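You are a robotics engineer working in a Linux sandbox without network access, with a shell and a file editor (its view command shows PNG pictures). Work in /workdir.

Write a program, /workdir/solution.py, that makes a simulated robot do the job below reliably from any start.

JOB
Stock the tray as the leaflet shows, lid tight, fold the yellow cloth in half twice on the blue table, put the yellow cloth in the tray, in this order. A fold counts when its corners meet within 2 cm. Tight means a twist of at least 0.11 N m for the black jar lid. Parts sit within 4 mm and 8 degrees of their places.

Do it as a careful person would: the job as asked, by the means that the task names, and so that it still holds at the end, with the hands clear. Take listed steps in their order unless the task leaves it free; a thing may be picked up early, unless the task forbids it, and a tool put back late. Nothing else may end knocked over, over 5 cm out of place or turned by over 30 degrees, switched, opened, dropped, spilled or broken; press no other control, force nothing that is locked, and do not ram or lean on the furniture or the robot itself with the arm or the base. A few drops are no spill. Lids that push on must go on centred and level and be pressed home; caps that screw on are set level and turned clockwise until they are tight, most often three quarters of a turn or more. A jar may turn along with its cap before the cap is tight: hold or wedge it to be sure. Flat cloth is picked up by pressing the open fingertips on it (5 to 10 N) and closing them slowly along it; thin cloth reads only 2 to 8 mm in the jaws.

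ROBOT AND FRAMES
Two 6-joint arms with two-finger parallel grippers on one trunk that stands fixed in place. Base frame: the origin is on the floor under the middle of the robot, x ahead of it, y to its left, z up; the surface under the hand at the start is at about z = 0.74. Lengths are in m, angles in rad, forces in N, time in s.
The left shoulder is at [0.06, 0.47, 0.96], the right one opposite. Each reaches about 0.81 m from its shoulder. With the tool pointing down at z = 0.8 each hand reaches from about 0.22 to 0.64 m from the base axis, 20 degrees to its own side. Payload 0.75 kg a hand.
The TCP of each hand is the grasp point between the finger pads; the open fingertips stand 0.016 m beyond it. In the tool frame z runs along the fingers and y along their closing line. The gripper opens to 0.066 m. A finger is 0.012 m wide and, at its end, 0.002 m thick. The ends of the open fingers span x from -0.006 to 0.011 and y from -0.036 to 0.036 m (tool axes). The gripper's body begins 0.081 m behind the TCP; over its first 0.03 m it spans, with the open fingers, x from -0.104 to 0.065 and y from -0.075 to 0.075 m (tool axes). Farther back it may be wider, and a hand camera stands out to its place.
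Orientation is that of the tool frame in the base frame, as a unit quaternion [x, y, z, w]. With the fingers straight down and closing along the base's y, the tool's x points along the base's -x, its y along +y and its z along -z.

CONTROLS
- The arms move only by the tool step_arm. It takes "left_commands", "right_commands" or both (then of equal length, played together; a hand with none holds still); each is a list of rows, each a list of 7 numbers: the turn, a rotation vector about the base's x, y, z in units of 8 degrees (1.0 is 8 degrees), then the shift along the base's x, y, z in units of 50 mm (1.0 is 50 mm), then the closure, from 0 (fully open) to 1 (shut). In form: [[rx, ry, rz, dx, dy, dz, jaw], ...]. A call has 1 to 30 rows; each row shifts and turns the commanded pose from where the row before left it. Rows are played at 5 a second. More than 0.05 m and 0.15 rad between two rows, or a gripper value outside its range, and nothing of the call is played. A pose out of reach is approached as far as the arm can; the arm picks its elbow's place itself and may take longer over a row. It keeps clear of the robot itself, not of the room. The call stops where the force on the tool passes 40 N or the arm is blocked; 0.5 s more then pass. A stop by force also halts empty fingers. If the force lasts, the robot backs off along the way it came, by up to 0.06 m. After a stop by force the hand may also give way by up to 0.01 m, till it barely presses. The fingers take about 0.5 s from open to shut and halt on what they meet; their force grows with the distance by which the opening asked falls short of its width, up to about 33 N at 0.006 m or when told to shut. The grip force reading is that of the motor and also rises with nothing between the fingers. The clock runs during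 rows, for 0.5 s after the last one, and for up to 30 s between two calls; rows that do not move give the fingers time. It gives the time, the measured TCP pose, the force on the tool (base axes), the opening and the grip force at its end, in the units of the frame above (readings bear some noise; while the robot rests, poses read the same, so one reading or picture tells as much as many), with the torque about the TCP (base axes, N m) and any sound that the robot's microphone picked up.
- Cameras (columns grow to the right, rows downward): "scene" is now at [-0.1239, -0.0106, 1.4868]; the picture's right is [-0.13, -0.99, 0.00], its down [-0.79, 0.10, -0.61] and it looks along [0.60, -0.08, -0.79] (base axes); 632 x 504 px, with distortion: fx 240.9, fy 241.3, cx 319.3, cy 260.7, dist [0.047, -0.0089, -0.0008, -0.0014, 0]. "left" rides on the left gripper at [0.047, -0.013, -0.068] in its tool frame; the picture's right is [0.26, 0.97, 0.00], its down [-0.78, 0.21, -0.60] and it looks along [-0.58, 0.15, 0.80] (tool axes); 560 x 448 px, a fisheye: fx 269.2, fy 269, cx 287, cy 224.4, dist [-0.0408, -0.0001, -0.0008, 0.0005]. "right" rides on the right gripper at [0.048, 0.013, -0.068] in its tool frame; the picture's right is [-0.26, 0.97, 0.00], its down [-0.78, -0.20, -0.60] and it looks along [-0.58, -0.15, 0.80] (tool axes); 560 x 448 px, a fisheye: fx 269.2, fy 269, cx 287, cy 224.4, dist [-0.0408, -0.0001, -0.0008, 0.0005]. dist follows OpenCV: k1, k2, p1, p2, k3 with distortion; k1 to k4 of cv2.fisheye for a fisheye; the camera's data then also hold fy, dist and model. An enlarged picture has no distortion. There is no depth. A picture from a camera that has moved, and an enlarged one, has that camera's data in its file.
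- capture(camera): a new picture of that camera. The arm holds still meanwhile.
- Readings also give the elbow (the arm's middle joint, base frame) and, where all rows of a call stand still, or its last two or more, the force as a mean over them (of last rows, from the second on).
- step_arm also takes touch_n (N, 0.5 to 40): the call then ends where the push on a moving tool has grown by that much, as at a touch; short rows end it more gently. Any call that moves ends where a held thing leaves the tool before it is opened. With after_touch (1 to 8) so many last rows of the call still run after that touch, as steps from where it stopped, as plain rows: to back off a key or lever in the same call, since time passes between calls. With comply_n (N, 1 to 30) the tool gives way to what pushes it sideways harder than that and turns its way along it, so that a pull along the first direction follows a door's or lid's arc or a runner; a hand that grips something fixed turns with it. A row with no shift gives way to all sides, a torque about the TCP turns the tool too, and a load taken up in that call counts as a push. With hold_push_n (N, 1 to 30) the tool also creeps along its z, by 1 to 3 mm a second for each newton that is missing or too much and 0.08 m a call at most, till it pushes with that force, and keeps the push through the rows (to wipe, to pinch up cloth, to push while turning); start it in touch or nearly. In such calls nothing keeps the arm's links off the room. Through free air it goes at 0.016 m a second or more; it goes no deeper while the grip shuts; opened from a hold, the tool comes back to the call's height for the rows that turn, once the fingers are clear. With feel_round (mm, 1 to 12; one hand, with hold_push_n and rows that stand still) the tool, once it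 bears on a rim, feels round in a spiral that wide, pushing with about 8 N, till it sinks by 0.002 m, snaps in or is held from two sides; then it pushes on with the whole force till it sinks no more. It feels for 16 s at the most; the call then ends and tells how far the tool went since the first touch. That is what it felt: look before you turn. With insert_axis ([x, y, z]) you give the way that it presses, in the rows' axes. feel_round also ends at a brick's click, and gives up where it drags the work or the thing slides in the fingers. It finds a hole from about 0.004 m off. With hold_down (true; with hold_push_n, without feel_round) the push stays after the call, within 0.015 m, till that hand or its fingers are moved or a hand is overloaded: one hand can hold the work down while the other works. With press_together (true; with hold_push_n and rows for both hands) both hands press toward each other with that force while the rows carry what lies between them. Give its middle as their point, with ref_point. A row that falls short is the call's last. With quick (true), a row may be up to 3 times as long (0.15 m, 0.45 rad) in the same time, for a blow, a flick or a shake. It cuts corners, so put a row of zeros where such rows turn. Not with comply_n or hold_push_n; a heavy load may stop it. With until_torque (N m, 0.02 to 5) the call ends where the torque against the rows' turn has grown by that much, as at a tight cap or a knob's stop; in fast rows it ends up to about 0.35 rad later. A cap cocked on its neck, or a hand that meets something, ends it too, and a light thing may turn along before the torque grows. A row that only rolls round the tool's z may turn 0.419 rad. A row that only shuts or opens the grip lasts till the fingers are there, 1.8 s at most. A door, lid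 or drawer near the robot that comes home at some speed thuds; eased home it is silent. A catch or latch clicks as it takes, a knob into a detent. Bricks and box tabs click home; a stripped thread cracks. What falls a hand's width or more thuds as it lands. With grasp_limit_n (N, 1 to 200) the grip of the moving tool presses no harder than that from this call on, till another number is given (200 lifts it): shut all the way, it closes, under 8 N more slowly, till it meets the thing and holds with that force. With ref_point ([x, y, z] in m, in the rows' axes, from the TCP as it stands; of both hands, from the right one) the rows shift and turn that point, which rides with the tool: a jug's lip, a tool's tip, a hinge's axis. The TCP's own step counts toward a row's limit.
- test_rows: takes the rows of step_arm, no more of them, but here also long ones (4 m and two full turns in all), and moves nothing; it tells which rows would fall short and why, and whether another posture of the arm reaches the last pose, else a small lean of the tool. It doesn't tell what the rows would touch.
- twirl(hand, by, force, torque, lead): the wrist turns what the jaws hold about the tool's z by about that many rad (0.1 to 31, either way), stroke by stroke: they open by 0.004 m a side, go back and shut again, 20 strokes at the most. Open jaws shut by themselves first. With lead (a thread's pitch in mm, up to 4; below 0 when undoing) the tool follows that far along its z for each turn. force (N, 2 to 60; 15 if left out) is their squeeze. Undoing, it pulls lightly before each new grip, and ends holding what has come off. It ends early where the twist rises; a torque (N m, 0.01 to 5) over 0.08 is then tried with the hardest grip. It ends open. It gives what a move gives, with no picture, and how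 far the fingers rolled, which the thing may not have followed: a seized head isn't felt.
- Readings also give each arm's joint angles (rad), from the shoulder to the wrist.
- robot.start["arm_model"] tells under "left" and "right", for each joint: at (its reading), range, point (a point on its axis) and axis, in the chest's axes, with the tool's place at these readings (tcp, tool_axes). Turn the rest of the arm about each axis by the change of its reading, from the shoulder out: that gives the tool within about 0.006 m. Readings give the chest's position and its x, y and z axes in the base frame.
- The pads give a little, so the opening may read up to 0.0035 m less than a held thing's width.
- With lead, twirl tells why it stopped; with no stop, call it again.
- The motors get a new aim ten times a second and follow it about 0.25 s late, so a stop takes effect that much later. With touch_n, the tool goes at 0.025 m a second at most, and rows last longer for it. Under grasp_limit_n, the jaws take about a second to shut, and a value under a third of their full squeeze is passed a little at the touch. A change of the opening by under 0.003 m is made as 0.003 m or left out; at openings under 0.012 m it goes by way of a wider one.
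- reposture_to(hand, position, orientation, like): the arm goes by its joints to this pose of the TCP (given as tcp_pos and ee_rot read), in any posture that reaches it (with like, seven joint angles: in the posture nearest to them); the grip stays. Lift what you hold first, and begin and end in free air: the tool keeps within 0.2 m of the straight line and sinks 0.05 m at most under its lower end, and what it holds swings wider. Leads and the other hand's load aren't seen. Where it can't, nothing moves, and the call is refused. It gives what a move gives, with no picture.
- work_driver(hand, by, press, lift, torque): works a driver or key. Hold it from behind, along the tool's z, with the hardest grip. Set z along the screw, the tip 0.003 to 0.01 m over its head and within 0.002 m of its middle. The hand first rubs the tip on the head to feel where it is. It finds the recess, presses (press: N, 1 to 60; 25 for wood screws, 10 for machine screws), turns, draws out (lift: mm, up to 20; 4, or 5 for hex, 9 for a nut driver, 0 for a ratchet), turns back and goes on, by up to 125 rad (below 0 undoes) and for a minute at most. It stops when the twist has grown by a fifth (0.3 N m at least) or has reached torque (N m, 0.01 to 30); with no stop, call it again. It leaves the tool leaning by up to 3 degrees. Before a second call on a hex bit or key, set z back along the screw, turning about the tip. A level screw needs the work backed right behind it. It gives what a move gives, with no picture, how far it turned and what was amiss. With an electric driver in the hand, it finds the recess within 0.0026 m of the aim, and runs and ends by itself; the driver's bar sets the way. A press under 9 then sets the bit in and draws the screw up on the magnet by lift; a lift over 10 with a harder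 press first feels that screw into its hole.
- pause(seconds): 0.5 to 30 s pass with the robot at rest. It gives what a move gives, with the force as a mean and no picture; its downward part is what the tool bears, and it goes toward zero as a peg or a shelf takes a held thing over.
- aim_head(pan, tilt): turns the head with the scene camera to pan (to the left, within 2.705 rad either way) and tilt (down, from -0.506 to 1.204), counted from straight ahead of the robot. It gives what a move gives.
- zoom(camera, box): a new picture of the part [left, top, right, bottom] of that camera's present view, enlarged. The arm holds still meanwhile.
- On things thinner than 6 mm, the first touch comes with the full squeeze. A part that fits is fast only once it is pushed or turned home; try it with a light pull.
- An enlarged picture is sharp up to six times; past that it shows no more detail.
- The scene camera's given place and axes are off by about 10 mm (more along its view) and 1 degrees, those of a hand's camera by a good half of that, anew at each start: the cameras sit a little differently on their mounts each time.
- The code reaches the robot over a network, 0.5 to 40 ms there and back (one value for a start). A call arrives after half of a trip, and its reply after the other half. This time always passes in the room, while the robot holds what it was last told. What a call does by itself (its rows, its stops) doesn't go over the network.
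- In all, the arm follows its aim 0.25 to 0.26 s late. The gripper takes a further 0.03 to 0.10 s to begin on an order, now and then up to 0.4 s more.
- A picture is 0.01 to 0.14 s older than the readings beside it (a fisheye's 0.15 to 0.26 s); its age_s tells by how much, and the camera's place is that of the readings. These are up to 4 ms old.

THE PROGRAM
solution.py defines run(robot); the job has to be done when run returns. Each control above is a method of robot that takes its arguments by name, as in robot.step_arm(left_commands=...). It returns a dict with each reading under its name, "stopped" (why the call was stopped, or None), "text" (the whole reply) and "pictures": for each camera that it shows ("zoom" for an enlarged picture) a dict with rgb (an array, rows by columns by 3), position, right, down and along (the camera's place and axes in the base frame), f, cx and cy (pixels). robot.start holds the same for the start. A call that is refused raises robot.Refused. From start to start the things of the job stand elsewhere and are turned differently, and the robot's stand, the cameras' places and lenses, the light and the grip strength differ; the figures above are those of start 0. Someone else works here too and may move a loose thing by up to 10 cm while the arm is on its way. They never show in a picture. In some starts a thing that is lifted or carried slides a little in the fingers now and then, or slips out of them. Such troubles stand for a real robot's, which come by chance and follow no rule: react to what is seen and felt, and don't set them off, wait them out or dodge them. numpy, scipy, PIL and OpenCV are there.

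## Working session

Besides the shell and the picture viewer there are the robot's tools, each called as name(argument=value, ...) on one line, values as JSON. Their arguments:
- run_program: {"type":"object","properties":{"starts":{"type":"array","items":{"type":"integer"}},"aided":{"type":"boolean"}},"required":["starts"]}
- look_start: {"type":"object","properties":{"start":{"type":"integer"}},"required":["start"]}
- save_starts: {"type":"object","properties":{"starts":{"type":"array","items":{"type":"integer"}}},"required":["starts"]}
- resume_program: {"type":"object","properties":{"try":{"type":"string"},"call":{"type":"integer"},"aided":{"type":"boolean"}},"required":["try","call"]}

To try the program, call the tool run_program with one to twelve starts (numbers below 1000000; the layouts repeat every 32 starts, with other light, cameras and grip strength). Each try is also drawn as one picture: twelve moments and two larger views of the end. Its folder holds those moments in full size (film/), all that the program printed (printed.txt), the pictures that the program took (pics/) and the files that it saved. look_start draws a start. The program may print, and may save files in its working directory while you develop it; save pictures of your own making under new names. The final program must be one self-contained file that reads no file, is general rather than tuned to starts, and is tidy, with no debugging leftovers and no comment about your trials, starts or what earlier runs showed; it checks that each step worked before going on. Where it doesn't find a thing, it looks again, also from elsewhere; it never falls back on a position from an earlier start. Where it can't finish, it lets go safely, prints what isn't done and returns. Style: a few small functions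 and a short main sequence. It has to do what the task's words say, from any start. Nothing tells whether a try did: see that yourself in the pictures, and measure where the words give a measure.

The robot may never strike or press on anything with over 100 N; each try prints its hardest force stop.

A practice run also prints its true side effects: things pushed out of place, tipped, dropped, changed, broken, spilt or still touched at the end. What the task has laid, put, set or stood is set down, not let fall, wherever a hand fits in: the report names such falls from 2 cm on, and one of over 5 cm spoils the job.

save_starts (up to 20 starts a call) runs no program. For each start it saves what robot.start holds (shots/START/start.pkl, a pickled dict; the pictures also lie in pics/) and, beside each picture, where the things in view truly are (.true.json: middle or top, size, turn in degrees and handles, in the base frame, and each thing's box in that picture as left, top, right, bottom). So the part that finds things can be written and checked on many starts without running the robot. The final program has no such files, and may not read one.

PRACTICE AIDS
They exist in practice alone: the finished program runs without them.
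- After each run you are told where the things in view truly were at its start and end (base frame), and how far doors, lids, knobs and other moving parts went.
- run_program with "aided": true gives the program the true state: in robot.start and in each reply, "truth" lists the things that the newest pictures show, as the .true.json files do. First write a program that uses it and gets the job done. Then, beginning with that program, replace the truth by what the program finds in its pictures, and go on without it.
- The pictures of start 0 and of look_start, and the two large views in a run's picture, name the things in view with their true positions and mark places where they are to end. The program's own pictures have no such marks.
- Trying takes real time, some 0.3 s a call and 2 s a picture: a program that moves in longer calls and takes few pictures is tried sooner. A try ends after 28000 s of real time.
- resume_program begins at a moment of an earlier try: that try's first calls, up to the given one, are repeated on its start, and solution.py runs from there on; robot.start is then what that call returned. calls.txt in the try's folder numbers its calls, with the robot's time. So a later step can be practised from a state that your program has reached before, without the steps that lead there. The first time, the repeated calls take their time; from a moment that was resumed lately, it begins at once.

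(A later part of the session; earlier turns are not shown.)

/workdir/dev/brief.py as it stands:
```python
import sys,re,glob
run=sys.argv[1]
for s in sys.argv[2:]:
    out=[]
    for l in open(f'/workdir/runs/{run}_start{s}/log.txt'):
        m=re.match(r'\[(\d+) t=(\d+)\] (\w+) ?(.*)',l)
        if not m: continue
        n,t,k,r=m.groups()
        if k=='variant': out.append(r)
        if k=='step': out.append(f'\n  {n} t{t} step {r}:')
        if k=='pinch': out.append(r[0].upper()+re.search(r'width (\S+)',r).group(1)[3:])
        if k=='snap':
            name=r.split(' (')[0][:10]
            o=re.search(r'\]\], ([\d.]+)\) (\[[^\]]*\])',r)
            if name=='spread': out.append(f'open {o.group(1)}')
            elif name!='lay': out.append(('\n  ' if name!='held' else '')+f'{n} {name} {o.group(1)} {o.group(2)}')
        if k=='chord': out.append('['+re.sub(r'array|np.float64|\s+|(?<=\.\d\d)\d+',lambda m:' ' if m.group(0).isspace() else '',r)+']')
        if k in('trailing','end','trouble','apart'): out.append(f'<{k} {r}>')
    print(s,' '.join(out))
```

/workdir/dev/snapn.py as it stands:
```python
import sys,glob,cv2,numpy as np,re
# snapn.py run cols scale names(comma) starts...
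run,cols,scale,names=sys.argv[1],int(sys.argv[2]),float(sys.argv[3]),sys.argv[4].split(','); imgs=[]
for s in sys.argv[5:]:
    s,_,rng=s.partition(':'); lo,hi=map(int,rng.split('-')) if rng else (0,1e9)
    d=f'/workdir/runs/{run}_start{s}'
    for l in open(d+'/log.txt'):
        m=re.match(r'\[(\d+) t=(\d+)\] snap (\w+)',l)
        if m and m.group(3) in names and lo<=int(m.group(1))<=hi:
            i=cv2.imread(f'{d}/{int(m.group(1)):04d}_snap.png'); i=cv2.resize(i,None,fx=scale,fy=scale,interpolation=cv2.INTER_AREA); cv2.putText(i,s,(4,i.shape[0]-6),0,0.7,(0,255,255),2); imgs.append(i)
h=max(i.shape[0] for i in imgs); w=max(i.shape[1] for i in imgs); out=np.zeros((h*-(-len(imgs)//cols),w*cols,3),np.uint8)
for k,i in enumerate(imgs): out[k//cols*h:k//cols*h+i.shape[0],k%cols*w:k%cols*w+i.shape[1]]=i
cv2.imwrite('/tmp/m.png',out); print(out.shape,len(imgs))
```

View /tmp/m.png

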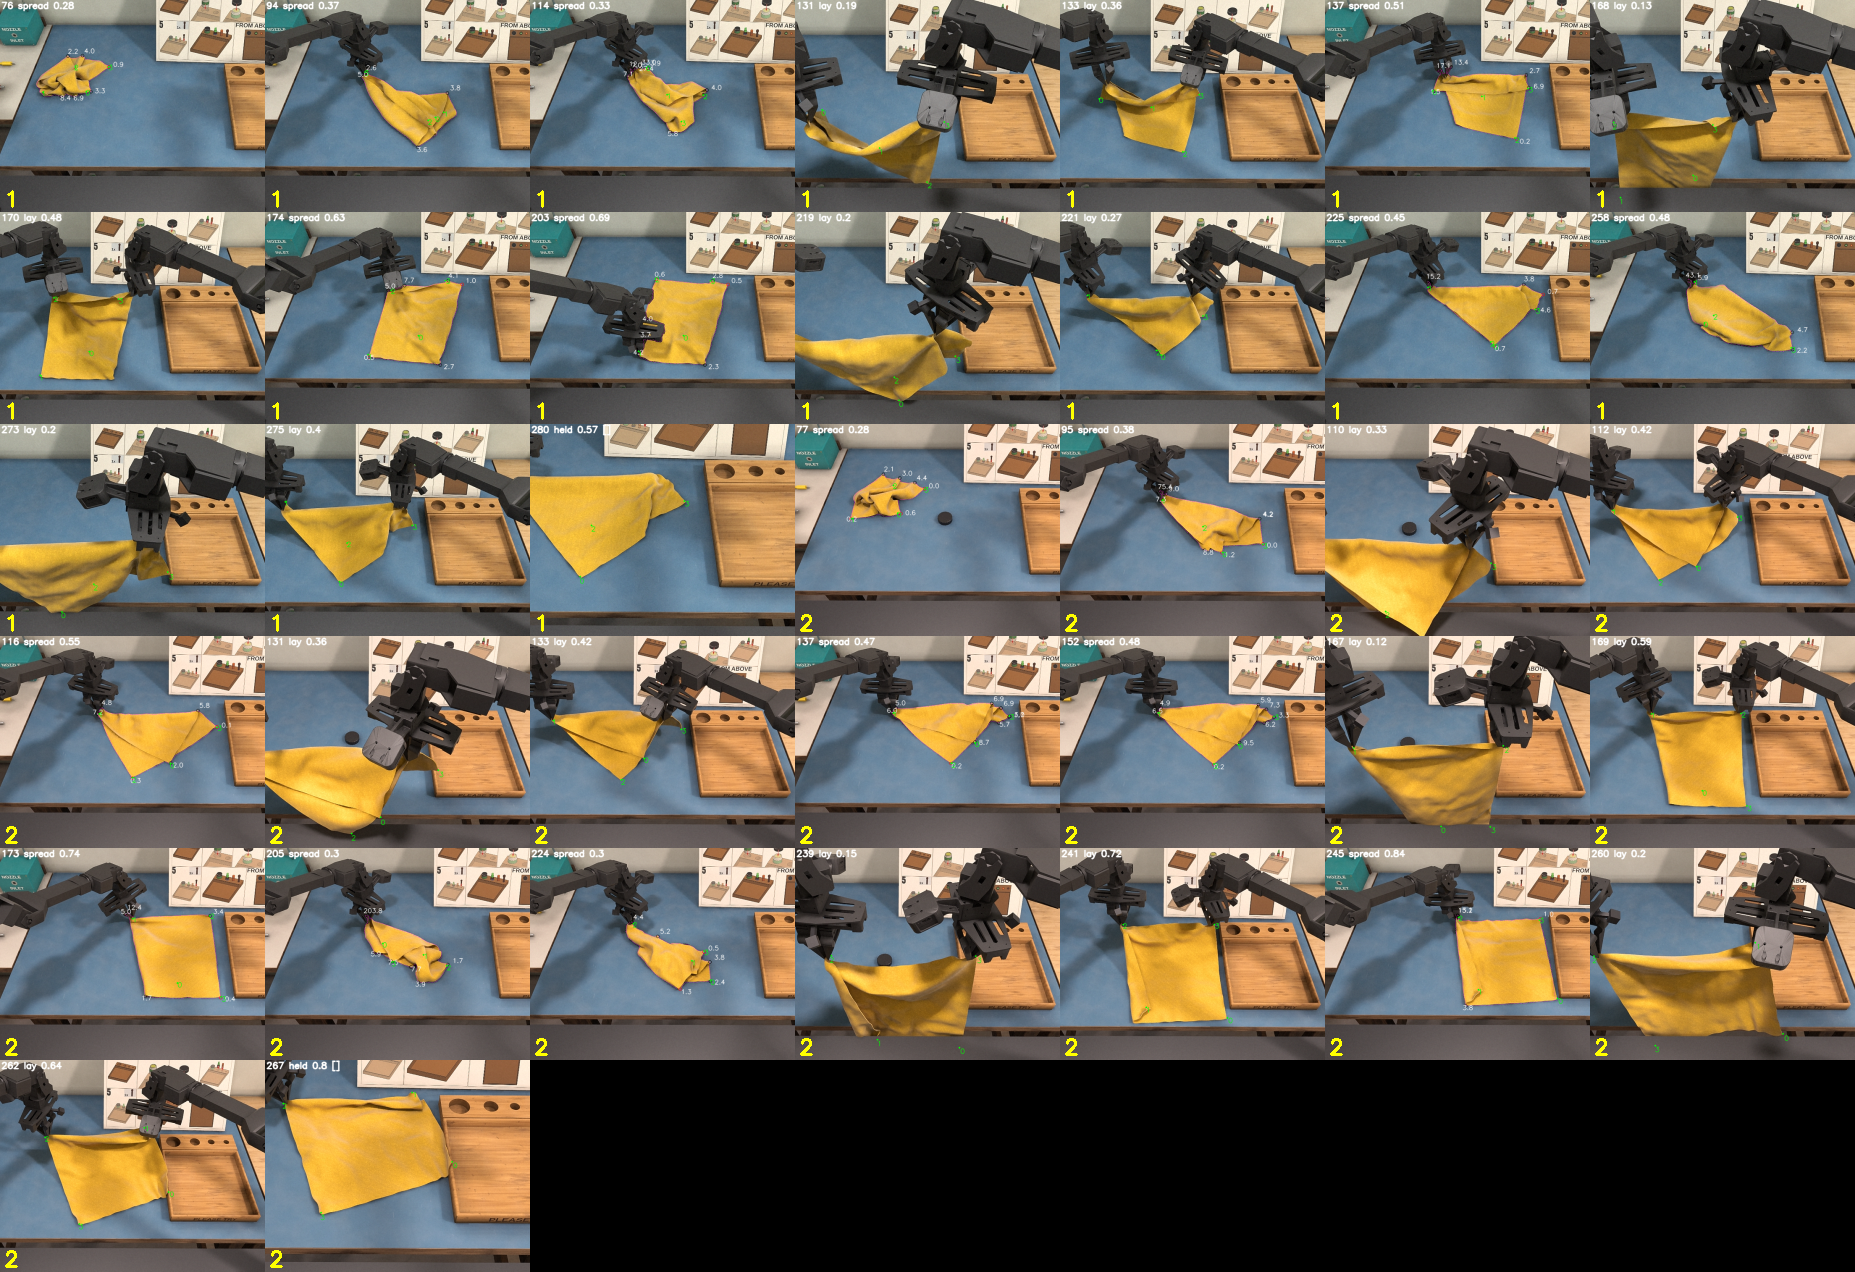

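```bash
cd /workdir; python3 dev/brief.py 022 6 7 8 9 18 22 | sed -E 's/([0-9]\.[0-9]{3})[0-9]+/\1/g' | cut -c1-260
```

```text
6 {'inset': 0.013, 'height': 0.06} {1: 0.02, 2: 0.024, 4: 0.046} open 0.31 
  80 t119 step 0.29 end 0.117 0.018 -173: [11 None None] L015 open 0.44 
  98 t146 step 0.43 end 0.052 0.025 -159: [6.5 [None, ([ 0.37, -0.03, 0.74])] ((1.34), 3)] R019 <apart 0.312 0.312 37> open 0.7 
  119 t176 step 0.73 end 0.311 0.031 -147: [3.9 [None, ([0.29, 0.11, 0.74 ])] ((1.84), (0.11))] R open 0.7 
  133 t196 step 0.73 end 0.31 0.032 -149: [4.7 [None, ([0.29 , 0.11, 0.74 ])] ((2.34), (0.47))] R024 <apart 0.291 0.291 58> open 0.97 
  154 t228 step 0.99 end 0.313 0.021 -180: [3.8 [None, ([0.29 , 0.17, 0.74 ])] ((2.84), (0.10))] R019 <apart 0.269 0.269 89> open 0.83 
  175 t264 step 0.84 end 0.278 0.007 -168: L016 open 0.28 
  195 t296 step 0.28 end 0.302 0.039 143: [7.7 [None, ([0.35, 0.04, 0.74 ])] ((0.16), (4.20))] R062 <apart 0.268 0.268 44> open 0.35 
  216 t328 step 0.36 end 0.152 0.035 180: [10.0 [None, ([ 0.58, -0.05, 0.74 ])] ((0.66), (2.24))] R016 <apart 0.283 0.283 -7> open 0.4 
  236 t357 step 0.39 end 0.254 0.052 -143: [7.9 [None, ([0.31, 0.11, 0.74 ])] ((1.16), (1.31))] R02 <apart 0.262 0.262 61> <trouble practice time is up> 259 held 0.61 [213, 178, 292, 265, 378, 254]
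7 {'inset': 0.013, 'height': 0.08} {1: 0.02, 2: 0.03, 4: 0.046} open 0.26 
  79 t120 step 0.27 end 0.151 0.017 -180: [11 None None] L025 open 0.42 
  97 t145 step 0.42 end 0.163 0.046 -171: [3.7 [None, ([ 0.38, -0.06, 0.74])] ((1.52), 3)] R open 0.42 
  111 t163 step 0.42 end 0.154 0.043 -172: [4.2 [None, ([ 0.38, -0.05, 0.74])] ((2.02), 3)] R019 <apart 0.334 0.334 34> open 0.61 
  131 t192 step 0.64 end 0.316 0.008 -140: L018 R016 <apart 0.286 0.290 -40> <trailing 1 0.317 0.009 180 0.259> 165 held 0.49 [11, 306, 14, 300, 307, 299] 
  170 fold1 0.49 [13, 307, 9, 301, 308, 300] <end 0.161 0.003 -91 0.5> R083 L018 <apart 0.122 0.135 -92> <trailing 2 0.212 0.01 172 0.243> <trouble second fold rejected> 201 held 0.48 [134, 192, 177, 256, 200, 319]
8 {'inset': 0.013, 'height': 0.08} {1: 0.02, 2: 0.03, 4: 0.036} open 0.3 
  76 t104 step 0.3 end 0.148 0.02 -169: [11 None None] L023 open 0.38 
  94 t129 step 0.41 end 0.231 0.026 -157: [10.3 [([0.40, 0.12, 0.74 ]), ([ 0.46, -0.01, 0.74 ])] ((0.21), (6.86))] L018 R open 0.37 
  123 t162 step 0.18 end 0.235 0.01 -166: [10.9 [None, ([ 0.5 , -0.04, 0.74 ])] ((0.71), (3.69))] R031 <apart 0.172 0.172 -19> open 0.62 
  144 t192 step 0.63 end 0.226 0.011 -174: [7.8 [None, ([0.32, 0.13, 0.74 ])] ((1.21), (3.42))] R023 <apart 0.253 0.253 83> open 0.76 
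  165 t226 step 0.76 end 0.315 0.009 -178: L004 open 0.77 
  181 t245 step 0.77 end 0.314 0.008 -178: L open 0.78 
  196 t263 step 0.77 end 0.314 0.007 -178: L007 R022 <apart 0.287 0.291 -1> <trailing 1 0.144 0.012 -159 0.295> open 0.31 
  230 t309 step 0.3 end 0.132 0.011 -161: [11 None None] L02 open 0.24 
  250 t339 step 0.25 end 0.28 0.025 142: [5.5 [None, ([0.42 , 0.10, 0.74 ])] (1, (0.29))] R022 <apart 0.243 0.243 42> open 0.87 
  271 t372 step 0.9 end 0.311 0.012 169: L02 R022 <apart 0.285 0.289 11> <trailing 1 0.315 0.011 -176 0.249> 305 held 0.48 [22, 299, 6, 305, 311, 293] 
  310 fold1 0.48 [17, 300, 7, 306, 312, 294] <end 0.153 0.008 -88 0.49> R023 L022 <apart 0.114 0.127 -97> <trailing 2 0.181 0.036 -174 0.247> <trouble second fold rejected> 342 held 0.42 [91, 246, 192, 237, 288, 252]
9 {'inset': 0.013, 'height': 0.08} {1: 0.02, 2: 0.024, 4: 0.036} open 0.32 
  78 t116 step 0.32 end 0.145 0.011 -178: [11 None None] L022 open 0.5 
  96 t141 step 0.54 end 0.24 0.041 -166: [3.6 [None, ([ 0.44, -0.09, 0.74])] ((1.24), 3)] R022 <apart 0.326 0.326 23> open 0.52 
  117 t170 step 0.54 end 0.311 0.037 140: [4.9 [None, ([0.33, 0.07 , 0.74 ])] ((1.74), (0.24))] R open 0.52 
  131 t188 step 0.54 end 0.311 0.039 140: [5.5 [None, ([0.33, 0.07, 0.74 ])] ((2.24), (0.08))] R open 0.51 
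  145 t207 step 0.54 end 0.309 0.036 140: [6.5 [None, ([0.33, 0.07, 0.74 ])] ((2.74), (0.14))] R018 <apart 0.283 0.283 44> open 0.89 
  166 t238 step 0.88 end 0.311 0.014 178: L018 R015 <apart 0.284 0.288 3> <trailing 1 0.308 0.008 174 0.254> 201 held 0.44 [309, 12, 302, 20, 315, 296] 
  206 fold1 0.44 [308, 12, 304, 16, 315, 296] <end 0.145 0.007 -97 0.473> R018 L025 <apart 0.117 0.119 -84> <trailing 2 0.158 0.005 179 0.254> 239 held 0.24 [14, 13, 39, 18, 26, 26] 
  244 fold2 0.25 [18, 13, 29, 18, 22, 19] <end 0.158 0.005 -92 0.25> R025 
  258 hang 0.27 [117, 14, 129, 19, 127, 118] 
  262 end 0.3 [112, 11, 132, 20, 118, 125]
18 {'inset': 0.013, 'height': 0.08} {1: 0.02, 2: 0.03, 4: 0.036} open 0.29 
  78 t118 step 0.28 end 0.15 0.036 163: [11 None None] L022 open 0.46 
  96 t143 step 0.47 end 0.138 0.024 -156: [5.4 [None, ([ 0.40, -0.04, 0.74])] ((2.07), 3)] R024 <apart 0.322 0.322 32> open 0.58 
  118 t176 step 0.61 end 0.313 0.018 -140: L02 R open 0.58 
  147 t210 step 0.23 end 0.213 0.016 -140: [8.8 [None, ([ 0.52, -0.18, 0.74 ])] (3, (0.71))] R018 <apart 0.287 0.287 -42> open 0.92 
  168 t239 step 0.98 end 0.312 0.025 -177: [4.6 [None, ([ 0.59, -0.11, 0.74 ])] (3.5, (1.94))] R022 <apart 0.279 0.279 -1> open 0.95 
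  188 t269 step 0.99 end 0.319 0.01 -178: L015 R013 <apart 0.292 0.296 -1> <trailing 1 0.319 0.003 180 0.256> 222 held 0.49 [16, 298, 18, 318, 305, 311] 
  227 fold1 0.5 [11, 301, 18, 318, 307, 312] <end 0.159 0.001 -90 0.505> R086 L081 <apart 0.125 0.133 -91> <trailing 2 0.207 0.048 -170 0.275> <trouble second fold rejected> 259 held 0.48 [142, 260, 207, 199, 338, 207]
22 {'inset': 0.013, 'height': 0.06} {1: 0.02, 2: 0.03, 4: 0.036} open 0.3 
  75 t107 step 0.31 end 0.129 0.027 160: [11 None None] L028 open 0.41 
  92 t132 step 0.45 end 0.168 0.036 -140: [11 None None] L074 open 0.33 
  112 t163 step 0.36 end 0.118 0.027 -170: [11 None None] L015 open 0.33 
  132 t194 step 0.32 end 0.168 0.045 165: [11 None None] L022 open 0.22 
  152 t226 step 0.25 end 0.098 0.02 -141: [11 None None] L019 open 0.35 
  172 t258 step 0.38 end 0.146 0.013 -170: [8.5 [None, ([ 0.49, -0.02, 0.74])] ((4.10), 3)] R025 <apart 0.293 0.293 31> open 0.44 
  193 t288 step 0.5 end 0.136 0.035 168: [8.8 [None, ([0.42, 0.08, 0.74 ])] ((4.60), (0.59))] R open 0.44 
  207 t306 step 0.5 end 0.132 0.034 169: [8.2 [None, ([0.42, 0.08, 0.74 ])] ((5.10), (0.04))] R019 <apart 0.244 0.244 45> open 0.93 
  228 t339 step 0.95 end 0.317 0.013 -178: L019 R015 <apart 0.289 0.293 -2> <trailing 1 0.316 0.019 -180 0.256> 261 held 0.51 [16, 302, 21, 305, 310, 297] 
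  266 fold1 0.51 [11, 305, 17, 306, 310, 301] <end 0.159 0.005 -92 0.491> R043 L015 <apart 0.128 0.133 -91> <trailing 2 0.172 0.022 -178 0.249> 298 held 0.27 [72, 112, 128, 43, 148, 46] 
  303 fold2 0.28 [72, 114, 141, 41, 149, 40] <end 0.165 0.011 -90 0.271> <trouble no hold> 304 held 0.28 [72, 114, 141, 41, 149, 40]
```

```bash
cd /workdir; python3 dev/snapn.py 022 7 0.42 lay,held,fold1,fold2,hang,end 0:270-400 7:150-400 8:290-400 9:180-400 18:210-400 22:260-400
```

```text
(1484, 1855, 3) 43
```

View /tmp/m.png

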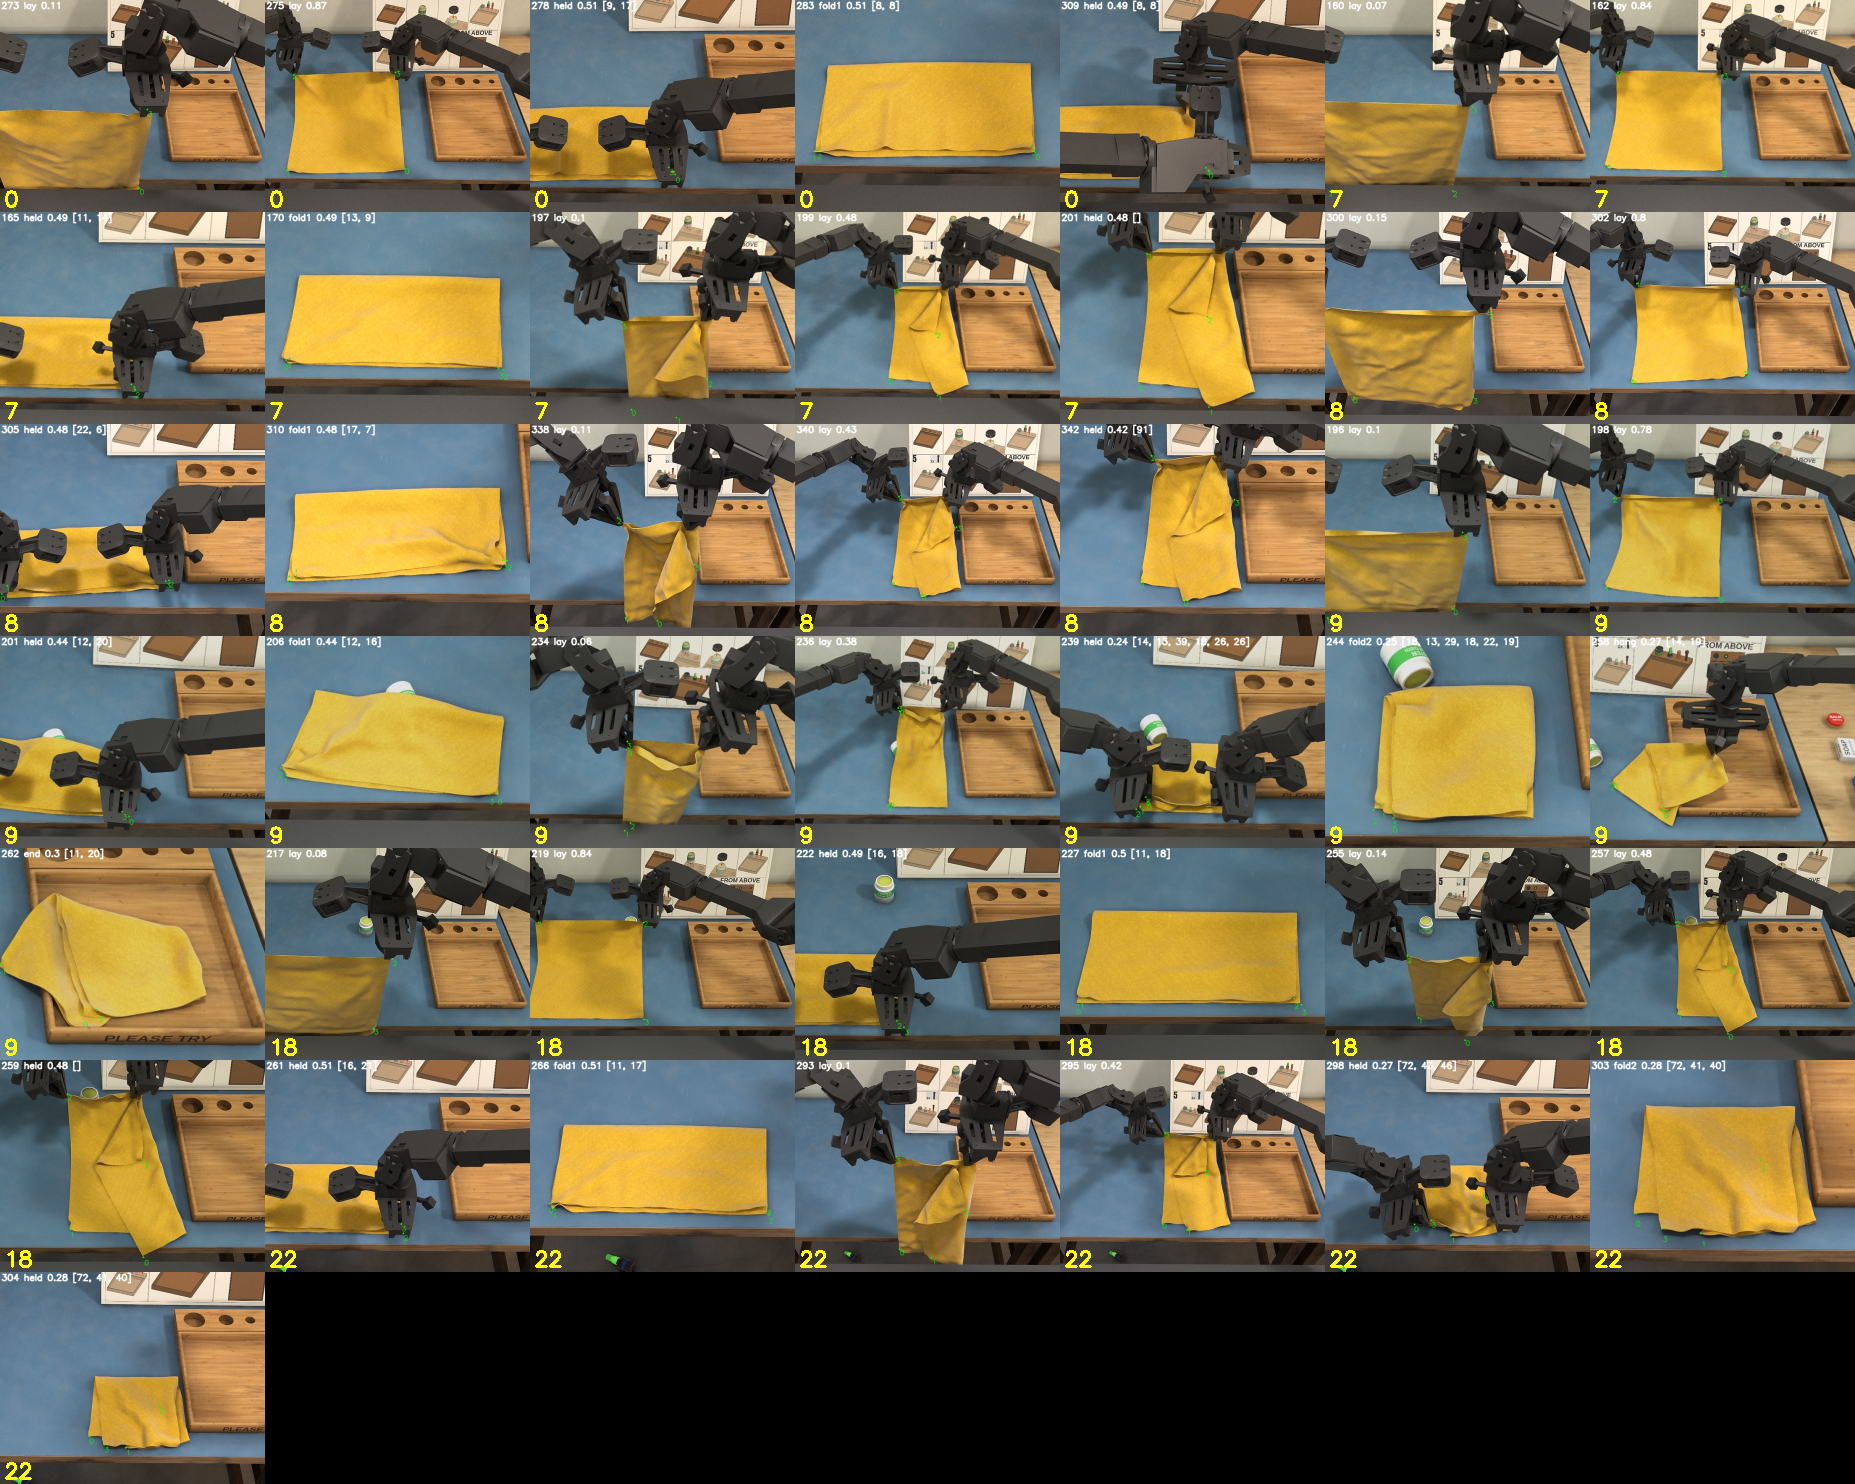

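```bash
cd /workdir; cat dev/pinches.py; for s in 0 7 8 9 18 22; do echo == $s; awk '/snap fold1/{f=1} f' runs/022_start$s/log.txt | grep -v "\] move" | head -16 | cut -c1-330; done
```

```text
import sys,glob,cv2,numpy as np,re
# pinches.py run cols filter starts...
run,cols=sys.argv[1],int(sys.argv[2]); imgs=[]
for s in sys.argv[3:]:
    s,_,rng=s.partition(':'); lo,hi=map(int,rng.split('-')) if rng else (0,1e9)
    d=f'/workdir/runs/{run}_start{s}'
    for l in open(d+'/log.txt'):
        m=re.match(r'\[(\d+) t=(\d+)\] pinch (\w+) .*width (\S+)',l)
        if m and lo<=int(m.group(1))<=hi:
            i=cv2.imread(f'{d}/p{int(m.group(1)):04d}_{m.group(3)}.png')[150:370,170:400]; i=cv2.resize(i,None,fx=1.5,fy=1.5,interpolation=cv2.INTER_CUBIC)
            cv2.putText(i,f'{s}:{m.group(1)} {m.group(3)[0]} {m.group(4)}',(4,20),0,0.6,(0,0,255),2); imgs.append(i)
h,w=imgs[0].shape[:2]; out=np.zeros((h*-(-len(imgs)//cols),w*cols,3),np.uint8)
for k,i in enumerate(imgs): out[k//cols*h:k//cols*h+h,k%cols*w:k%cols*w+w]=i
cv2.imwrite('/tmp/m.png',out); print(out.shape,len(imgs))
== 0
[283 t=422] snap fold1 ([[0.265, -0.077, 0.749], [0.261, 0.234, 0.751], [0.263, 0.227, 0.753], [0.27, -0.072, 0.752]], 0.51) [311, 8, 299, 8, 304, 306] []
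[283 t=422] end 0.161 0.007 -91 0.499
[283 t=422] leans (26, -3) [[np.float64(3.4), np.float64(1.8)], [np.float64(3.7), np.float64(1.5)], [np.float64(4.0), np.float64(1.2)], [np.float64(4.3), np.float64(1.0)], [np.float64(4.7), np.float64(1.4)], [np.float64(5.5), np.float64(1.7)]]
[286 t=428] spot right [ 0.404  -0.0818  0.744 ] [-1. -1.  0.] 0.4
[292 t=434] press right [ 0.4057 -0.0728  0.7572] [-6.3 -8.2 13.5] [-0.44, 0.07, 0.02] 0.0384 
[293 t=436] press right [ 0.4103 -0.0567  0.7574] [-3.5 -5.2  9.6] [-0.03, 0.09, 0.01] 0.0088 
[296 t=437] pinch right [ 0.404  -0.0818  0.744 ] -91 [-0.05  0.05 -1.  ] width 0.009 tips [ 0.4014 -0.054   0.753 ] truth ([[0.273, -0.084, 0.749], [0.266, 0.231, 0.751], [0.268, 0.224, 0.753], [0.278, -0.078, 0.753]], 0.49)
[299 t=444] spot left [ 0.2692 -0.0794  0.744 ] [ 5. -6.  0.] 1.1
[304 t=448] press left [ 0.2707 -0.077   0.7835] [-1.8  9.1  3.8] [0.17, 0.13, 0.11] 0.0384 
[305 t=450] press left [ 0.2678 -0.0575  0.7616] [ 0.8 -5.6  0. ] [0.18, 0.04, 0.1] 0.0 
[308 t=452] pinch left [ 0.2692 -0.0794  0.744 ] -91 [ 0.44  0.04 -0.9 ] width 0.0 tips [ 0.2735 -0.0583  0.7716] truth ([[0.273, -0.084, 0.748], [0.266, 0.231, 0.751], [0.268, 0.224, 0.753], [0.277, -0.079, 0.753]], 0.49)
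[308 t=452] trouble no hold
[309 t=452] snap held ([[0.273, -0.084, 0.748], [0.266, 0.231, 0.751], [0.268, 0.224, 0.753], [0.277, -0.079, 0.753]], 0.49) [315, 8, 303, 8, 308, 310] [('right', array([ 0.401, -0.054,  0.753]), 0.009)]
== 7
[170 t=246] snap fold1 ([[0.269, 0.249, 0.755], [0.277, 0.248, 0.745], [0.264, -0.059, 0.743], [0.262, -0.052, 0.749]], 0.49) [13, 307, 9, 301, 308, 300] []
[170 t=246] end 0.161 0.003 -91 0.5
[170 t=246] leans (26, -3) [[np.float64(3.0), np.float64(2.4)], [np.float64(3.4), np.float64(1.7)], [np.float64(3.8), np.float64(1.2)], [np.float64(4.2), np.float64(1.0)], [np.float64(4.6), np.float64(1.4)], [np.float64(5.4), np.float64(1.7)]]
[173 t=251] spot right [ 0.4119 -0.0603  0.744 ] [-5. -1.  0.] 0.5
[179 t=257] press right [ 0.4117 -0.0502  0.7564] [-5.8 -5.9 13.6] [-0.39, 0.16, 0.0] 0.0383 
[180 t=259] press right [ 0.4172 -0.0345  0.7565] [ -8.2 -11.9   9.3] [0.25, -0.06, -0.03] 0.0084 
[183 t=260] pinch right [ 0.4119 -0.0603  0.744 ] -91 [-0.05  0.05 -1.  ] width 0.0083 tips [ 0.4074 -0.0337  0.7504] truth ([[0.274, 0.244, 0.754], [0.281, 0.243, 0.745], [0.27, -0.065, 0.744], [0.271, -0.061, 0.75]], 0.49)
[186 t=267] spot left [ 0.2767 -0.058   0.744 ] [ 5. -8.  0.] 0.7
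[191 t=272] press left [ 0.2806 -0.057   0.7682] [-0.9  5.7  4.3] [0.2, 0.1, 0.17] 0.0385 
[192 t=274] press left [ 0.2795 -0.0428  0.7588] [-1.1 -1.6  9.5] [0.23, 0.08, 0.17] 0.0018 
[195 t=275] pinch left [ 0.2767 -0.058   0.744 ] -91 [ 0.44  0.04 -0.9 ] width 0.0018 tips [ 0.2851 -0.0387  0.7557] truth ([[0.274, 0.244, 0.755], [0.281, 0.243, 0.746], [0.269, -0.063, 0.745], [0.27, -0.036, 0.754]], 0.49)
[195 t=275] apart 0.12249292371908133 0.13525218715906004 -92
[197 t=281] snap lay ([[0.18, 0.023, 0.769], [0.173, -0.088, 0.739], [0.163, -0.126, 0.952], [0.215, 0.036, 1.061]], 0.1) [115, 217, 202, 294, 237, 348] [('left', array([0.218, 0.024, 1.062]), 0.0018), ('right', array([ 0.221, -0.109,  1.061]), 0.003)]
[199 t=285] snap lay ([[0.277, 0.045, 0.741], [0.234, -0.083, 0.736], [0.424, -0.089, 0.753], [0.508, 0.034, 0.848]], 0.48) [135, 191, 177, 255, 199, 318] [('left', array([0.512, 0.024, 0.851]), 0.0018), ('right', array([ 0.509, -0.108,  0.851]), 0.003)]
[200 t=285] trailing 2 0.212 0.01 172 0.243
[200 t=285] trouble second fold rejected
== 8
[310 t=425] snap fold1 ([[0.313, 0.231, 0.743], [0.315, 0.219, 0.755], [0.337, -0.08, 0.752], [0.34, -0.074, 0.749]], 0.48) [17, 300, 7, 306, 312, 294] []
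[310 t=425] end 0.153 0.008 -88 0.49
[310 t=425] leans (30, 1) [[np.float64(inf), np.float64(inf)], [np.float64(5.7), np.float64(3.1)], [np.float64(5.9), np.float64(2.5)], [np.float64(6.0), np.float64(2.1)], [np.float64(6.2), np.float64(2.4)], [np.float64(6.4), np.float64(2.8)]]
[313 t=431] spot right [ 0.4668 -0.0761  0.744 ] [-3.  0.  0.] 0.6
[319 t=436] press right [ 0.4656 -0.0637  0.7569] [-5.4 -5.2 12.6] [-0.52, 0.38, 0.04] 0.0391 
[320 t=438] press right [ 0.4727 -0.0473  0.7573] [-10.1 -11.7  10.1] [0.13, -0.06, -0.02] 0.0061 
[323 t=440] pinch right [ 0.4668 -0.0761  0.744 ] -88 [ 0.02  0.05 -1.  ] width 0.0023 tips [ 0.4632 -0.0456  0.7504] truth ([[0.319, 0.222, 0.743], [0.321, 0.21, 0.755], [0.349, -0.089, 0.752], [0.358, -0.086, 0.749]], 0.46)
[326 t=446] spot left [ 0.3395 -0.0817  0.744 ] [13. -6.  0.] 1.6
[332 t=452] press left [ 0.3465 -0.0786  0.7581] [-0.6  1.4  3.8] [0.12, 0.11, 0.09] 0.0376 
[333 t=454] press left [ 0.346  -0.0694  0.7577] [ 0.4 -5.7 11.7] [0.12, 0.05, 0.03] 0.0022 
[336 t=456] pinch left [ 0.3395 -0.0817  0.744 ] -88 [ 0.5   0.07 -0.86] width 0.0022 tips [ 0.3501 -0.0596  0.7467] truth ([[0.311, 0.213, 0.742], [0.315, 0.202, 0.754], [0.347, -0.062, 0.761], [0.36, -0.085, 0.749]], 0.45)
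[336 t=456] apart 0.11404217467076783 0.12733838885086393 -97
[338 t=461] snap lay ([[0.233, 0.002, 0.739], [0.215, 0.077, 0.79], [0.268, 0.074, 1.076], [0.239, -0.073, 0.975]], 0.11) [92, 291, 181, 248, 346, 239] [('left', array([0.262, 0.068, 1.061]), 0.002), ('right', array([ 0.257, -0.059,  1.059]), 0.0023)]
[340 t=466] snap lay ([[0.304, 0.005, 0.747], [0.345, 0.086, 0.741], [0.557, 0.074, 0.865], [0.515, -0.096, 0.785]], 0.43) [91, 246, 193, 237, 288, 253] [('left', array([0.553, 0.068, 0.853]), 0.002), ('right', array([ 0.556, -0.065,  0.853]), 0.0023)]
[341 t=466] trailing 2 0.181 0.036 -174 0.247
[341 t=466] trouble second fold rejected
== 9
[206 t=294] snap fold1 ([[0.259, -0.052, 0.741], [0.291, 0.254, 0.741], [0.297, 0.261, 0.749], [0.255, -0.04, 0.75]], 0.44) [308, 12, 304, 16, 315, 296] []
[206 t=294] end 0.145 0.007 -97 0.473
[206 t=294] leans (18, -11) [[np.float64(2.8), np.float64(2.0)], [np.float64(3.2), np.float64(1.7)], [np.float64(3.6), np.float64(1.3)], [np.float64(4.0), np.float64(1.2)], [np.float64(4.5), np.float64(1.5)], [np.float64(5.3), np.float64(1.9)]]
[209 t=299] spot right [ 0.3815 -0.0663  0.744 ] [-1. -1.  0.] 1.3
[215 t=304] press right [ 0.3867 -0.0598  0.7569] [-6.  -8.8 13.1] [-0.26, 0.18, 0.13] 0.0307 
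[216 t=306] press right [ 0.3921 -0.0444  0.7583] [-7.3 -9.  10.1] [0.09, -0.18, -0.03] 0.0018 
[219 t=308] pinch right [ 0.3815 -0.0663  0.744 ] -97 [-0.18  0.08 -0.98] width 0.0018 tips [ 0.3831 -0.044   0.7541] truth ([[0.261, -0.052, 0.741], [0.291, 0.254, 0.741], [0.297, 0.261, 0.749], [0.263, -0.043, 0.751]], 0.43)
[222 t=314] spot left [ 0.263  -0.0519  0.744 ] [2. 0. 0.] 0.9
[228 t=319] press left [ 0.2621 -0.0435  0.7588] [-5.9 18.3 13.3] [-0.19, 0.17, -0.12] 0.0315 
[229 t=321] press left [ 0.2633 -0.0398  0.7591] [ 0.7 -7.4 11.3] [0.2, 0.02, 0.04] 0.0025 
[232 t=323] pinch left [ 0.263  -0.0519  0.744 ] -97 [ 0.31  0.02 -0.95] width 0.0025 tips [ 0.2659 -0.0307  0.7527] truth ([[0.263, -0.028, 0.752], [0.281, 0.244, 0.741], [0.282, 0.249, 0.751], [0.26, -0.028, 0.769]], 0.43)
[232 t=323] apart 0.11796207244206466 0.11937126889652763 -84
[234 t=327] snap lay ([[0.216, 0.017, 1.062], [0.19, 0.036, 0.772], [0.21, 0.022, 0.77], [0.217, 0.018, 1.08]], 0.06) [292, 24, 310, 18, 292, 310] [('left', array([0.217, 0.013, 1.062]), 0.0025), ('right', array([ 0.213, -0.11 ,  1.066]), 0.0018)]
[236 t=332] snap lay ([[0.519, 0.016, 0.851], [0.274, 0.035, 0.751], [0.274, 0.045, 0.741], [0.517, 0.02, 0.868]], 0.38) [265, 14, 275, 18, 270, 270] [('left', array([0.52 , 0.009, 0.851]), 0.0025), ('right', array([ 0.52, -0.11,  0.85]), 0.0018)]
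[237 t=332] trailing 2 0.158 0.005 179 0.254
[239 t=336] snap held ([[0.28, 0.024, 0.756], [0.274, 0.036, 0.751], [0.274, 0.045, 0.741], [0.281, 0.026, 0.774]], 0.24) [14, 13, 39, 18, 26, 26] [('left', array([0.281, 0.018, 0.755]), 0.0025), ('right', array([ 0.277, -0.098,  0.755]), 0.0018)]
== 18
[227 t=321] snap fold1 ([[0.266, 0.264, 0.742], [0.272, 0.258, 0.749], [0.268, -0.043, 0.756], [0.265, -0.054, 0.742]], 0.5) [11, 301, 18, 318, 307, 312] []
[227 t=321] end 0.159 0.001 -90 0.505
[227 t=321] leans (26, -3) [[np.float64(2.9), np.float64(2.5)], [np.float64(3.3), np.float64(1.9)], [np.float64(3.7), np.float64(1.3)], [np.float64(4.1), np.float64(1.0)], [np.float64(4.6), np.float64(1.4)], [np.float64(5.4), np.float64(1.7)]]
[230 t=326] spot right [ 0.4119 -0.0543  0.744 ] [-4. -1.  0.] 0.5
[236 t=332] press right [ 0.41   -0.0456  0.7553] [-8.5 -9.6 13.1] [-0.42, 0.2, -0.09] 0.0387 
[237 t=334] press right [ 0.4172 -0.0275  0.7553] [ -6.5 -10.5  10. ] [0.0, -0.07, 0.04] 0.0086 
[240 t=335] pinch right [ 0.4119 -0.0543  0.744 ] -90 [-0.05  0.05 -1.  ] width 0.0086 tips [ 0.4083 -0.0258  0.7499] truth ([[0.27, 0.259, 0.742], [0.276, 0.253, 0.749], [0.28, -0.053, 0.754], [0.277, -0.06, 0.742]], 0.48)
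[243 t=342] spot left [ 0.2786 -0.0532  0.744 ] [ 7. -5.  0.] 1.2
[249 t=347] press left [ 0.2804 -0.0474  0.7591] [-4.2 11.1 13.1] [0.16, 0.15, 0.04] 0.037 
[250 t=350] press left [ 0.28   -0.0368  0.7595] [  2.7 -11.2  11.2] [0.3, 0.07, 0.16] 0.0081 
[253 t=351] pinch left [ 0.2786 -0.0532  0.744 ] -90 [ 0.44  0.04 -0.9 ] width 0.0081 tips [ 0.2829 -0.0278  0.7517] truth ([[0.261, 0.247, 0.742], [0.268, 0.242, 0.749], [0.275, -0.033, 0.765], [0.282, -0.06, 0.741]], 0.48)
[253 t=351] apart 0.12541407653987136 0.13325137856440536 -91
[255 t=357] snap lay ([[0.218, -0.12, 0.721], [0.259, 0.002, 0.767], [0.22, 0.021, 1.074], [0.215, -0.144, 0.935]], 0.14) [137, 310, 216, 215, 380, 227] [('left', array([0.222, 0.025, 1.061]), 0.0015), ('right', array([ 0.218, -0.112,  1.059]), 0.0022)]
[257 t=361] snap lay ([[0.228, -0.114, 0.738], [0.283, 0.017, 0.741], [0.512, 0.023, 0.863], [0.426, -0.131, 0.756]], 0.48) [142, 260, 206, 200, 339, 206] [('left', array([0.515, 0.027, 0.851]), 0.0015), ('right', array([ 0.516, -0.111,  0.852]), 0.0022)]
[258 t=361] trailing 2 0.207 0.048 -170 0.275
[258 t=361] trouble second fold rejected
== 22
[266 t=393] snap fold1 ([[0.325, 0.245, 0.755], [0.321, 0.24, 0.746], [0.319, -0.065, 0.741], [0.322, -0.061, 0.757]], 0.51) [11, 305, 17, 306, 310, 301] []
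[266 t=393] end 0.159 0.005 -92 0.491
[266 t=393] leans (30, 1) [[np.float64(3.3), np.float64(inf)], [np.float64(3.5), np.float64(2.4)], [np.float64(3.8), np.float64(1.8)], [np.float64(4.1), np.float64(1.4)], [np.float64(4.4), np.float64(1.5)], [np.float64(5.2), np.float64(1.7)]]
[269 t=399] spot right [ 0.4592 -0.069   0.744 ] [ 1. -1.  0.] 0.3
[274 t=404] press right [ 0.4621 -0.059   0.7564] [-12.  -12.6  13.2] [-0.43, 0.26, 0.0] 0.0387 
[275 t=406] press right [ 0.4701 -0.0399  0.7564] [-11.4 -13.7   8.8] [0.26, -0.05, 0.0] 0.0087 
[278 t=408] pinch right [ 0.4592 -0.069   0.744 ] -92 [ 0.02  0.05 -1.  ] width 0.0043 tips [ 0.4625 -0.0395  0.751 ] truth ([[0.33, 0.241, 0.755], [0.326, 0.236, 0.748], [0.332, -0.073, 0.741], [0.333, -0.069, 0.758]], 0.48)
[281 t=415] spot left [ 0.3259 -0.0643  0.744 ] [ 7. -7.  0.] 1.2
[287 t=420] press left [ 0.3295 -0.0622  0.7592] [-7.9 19.7 11.9] [-0.23, 0.2, -0.16] 0.036 
[288 t=423] press left [ 0.3301 -0.0543  0.7596] [  0.9 -10.3  11.9] [0.15, 0.15, 0.13] 0.0015 
[291 t=424] pinch left [ 0.3259 -0.0643  0.744 ] -92 [ 0.5   0.03 -0.86] width 0.0015 tips [ 0.3346 -0.0407  0.7465] truth ([[0.319, 0.228, 0.755], [0.315, 0.223, 0.747], [0.331, -0.072, 0.741], [0.337, -0.043, 0.763]], 0.47)
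[291 t=424] apart 0.1280092079116022 0.13337428470152016 -91
[293 t=429] snap lay ([[0.246, 0.017, 0.769], [0.233, -0.062, 0.751], [0.228, -0.112, 0.972], [0.268, 0.02, 1.078]], 0.1) [82, 227, 174, 310, 241, 339] [('left', array([0.269, 0.026, 1.061]), 0.0015), ('right', array([ 0.269, -0.109,  1.059]), 0.004)]
[295 t=434] snap lay ([[0.337, 0.025, 0.741], [0.314, -0.041, 0.748], [0.512, -0.102, 0.761], [0.562, 0.021, 0.867]], 0.42) [70, 208, 170, 258, 217, 282] [('left', array([0.567, 0.025, 0.851]), 0.0015), ('right', array([ 0.564, -0.113,  0.849]), 0.004)]
[296 t=434] trailing 2 0.172 0.022 -178 0.249
[298 t=438] snap held ([[0.337, 0.026, 0.741], [0.311, -0.041, 0.746], [0.402, -0.107, 0.745], [0.329, -0.005, 0.769]], 0.27) [72, 112, 128, 43, 148, 46] [('left', array([0.33 , 0.   , 0.753]), 0.0015), ('right', array([ 0.337, -0.126,  0.756]), 0.004)]
```

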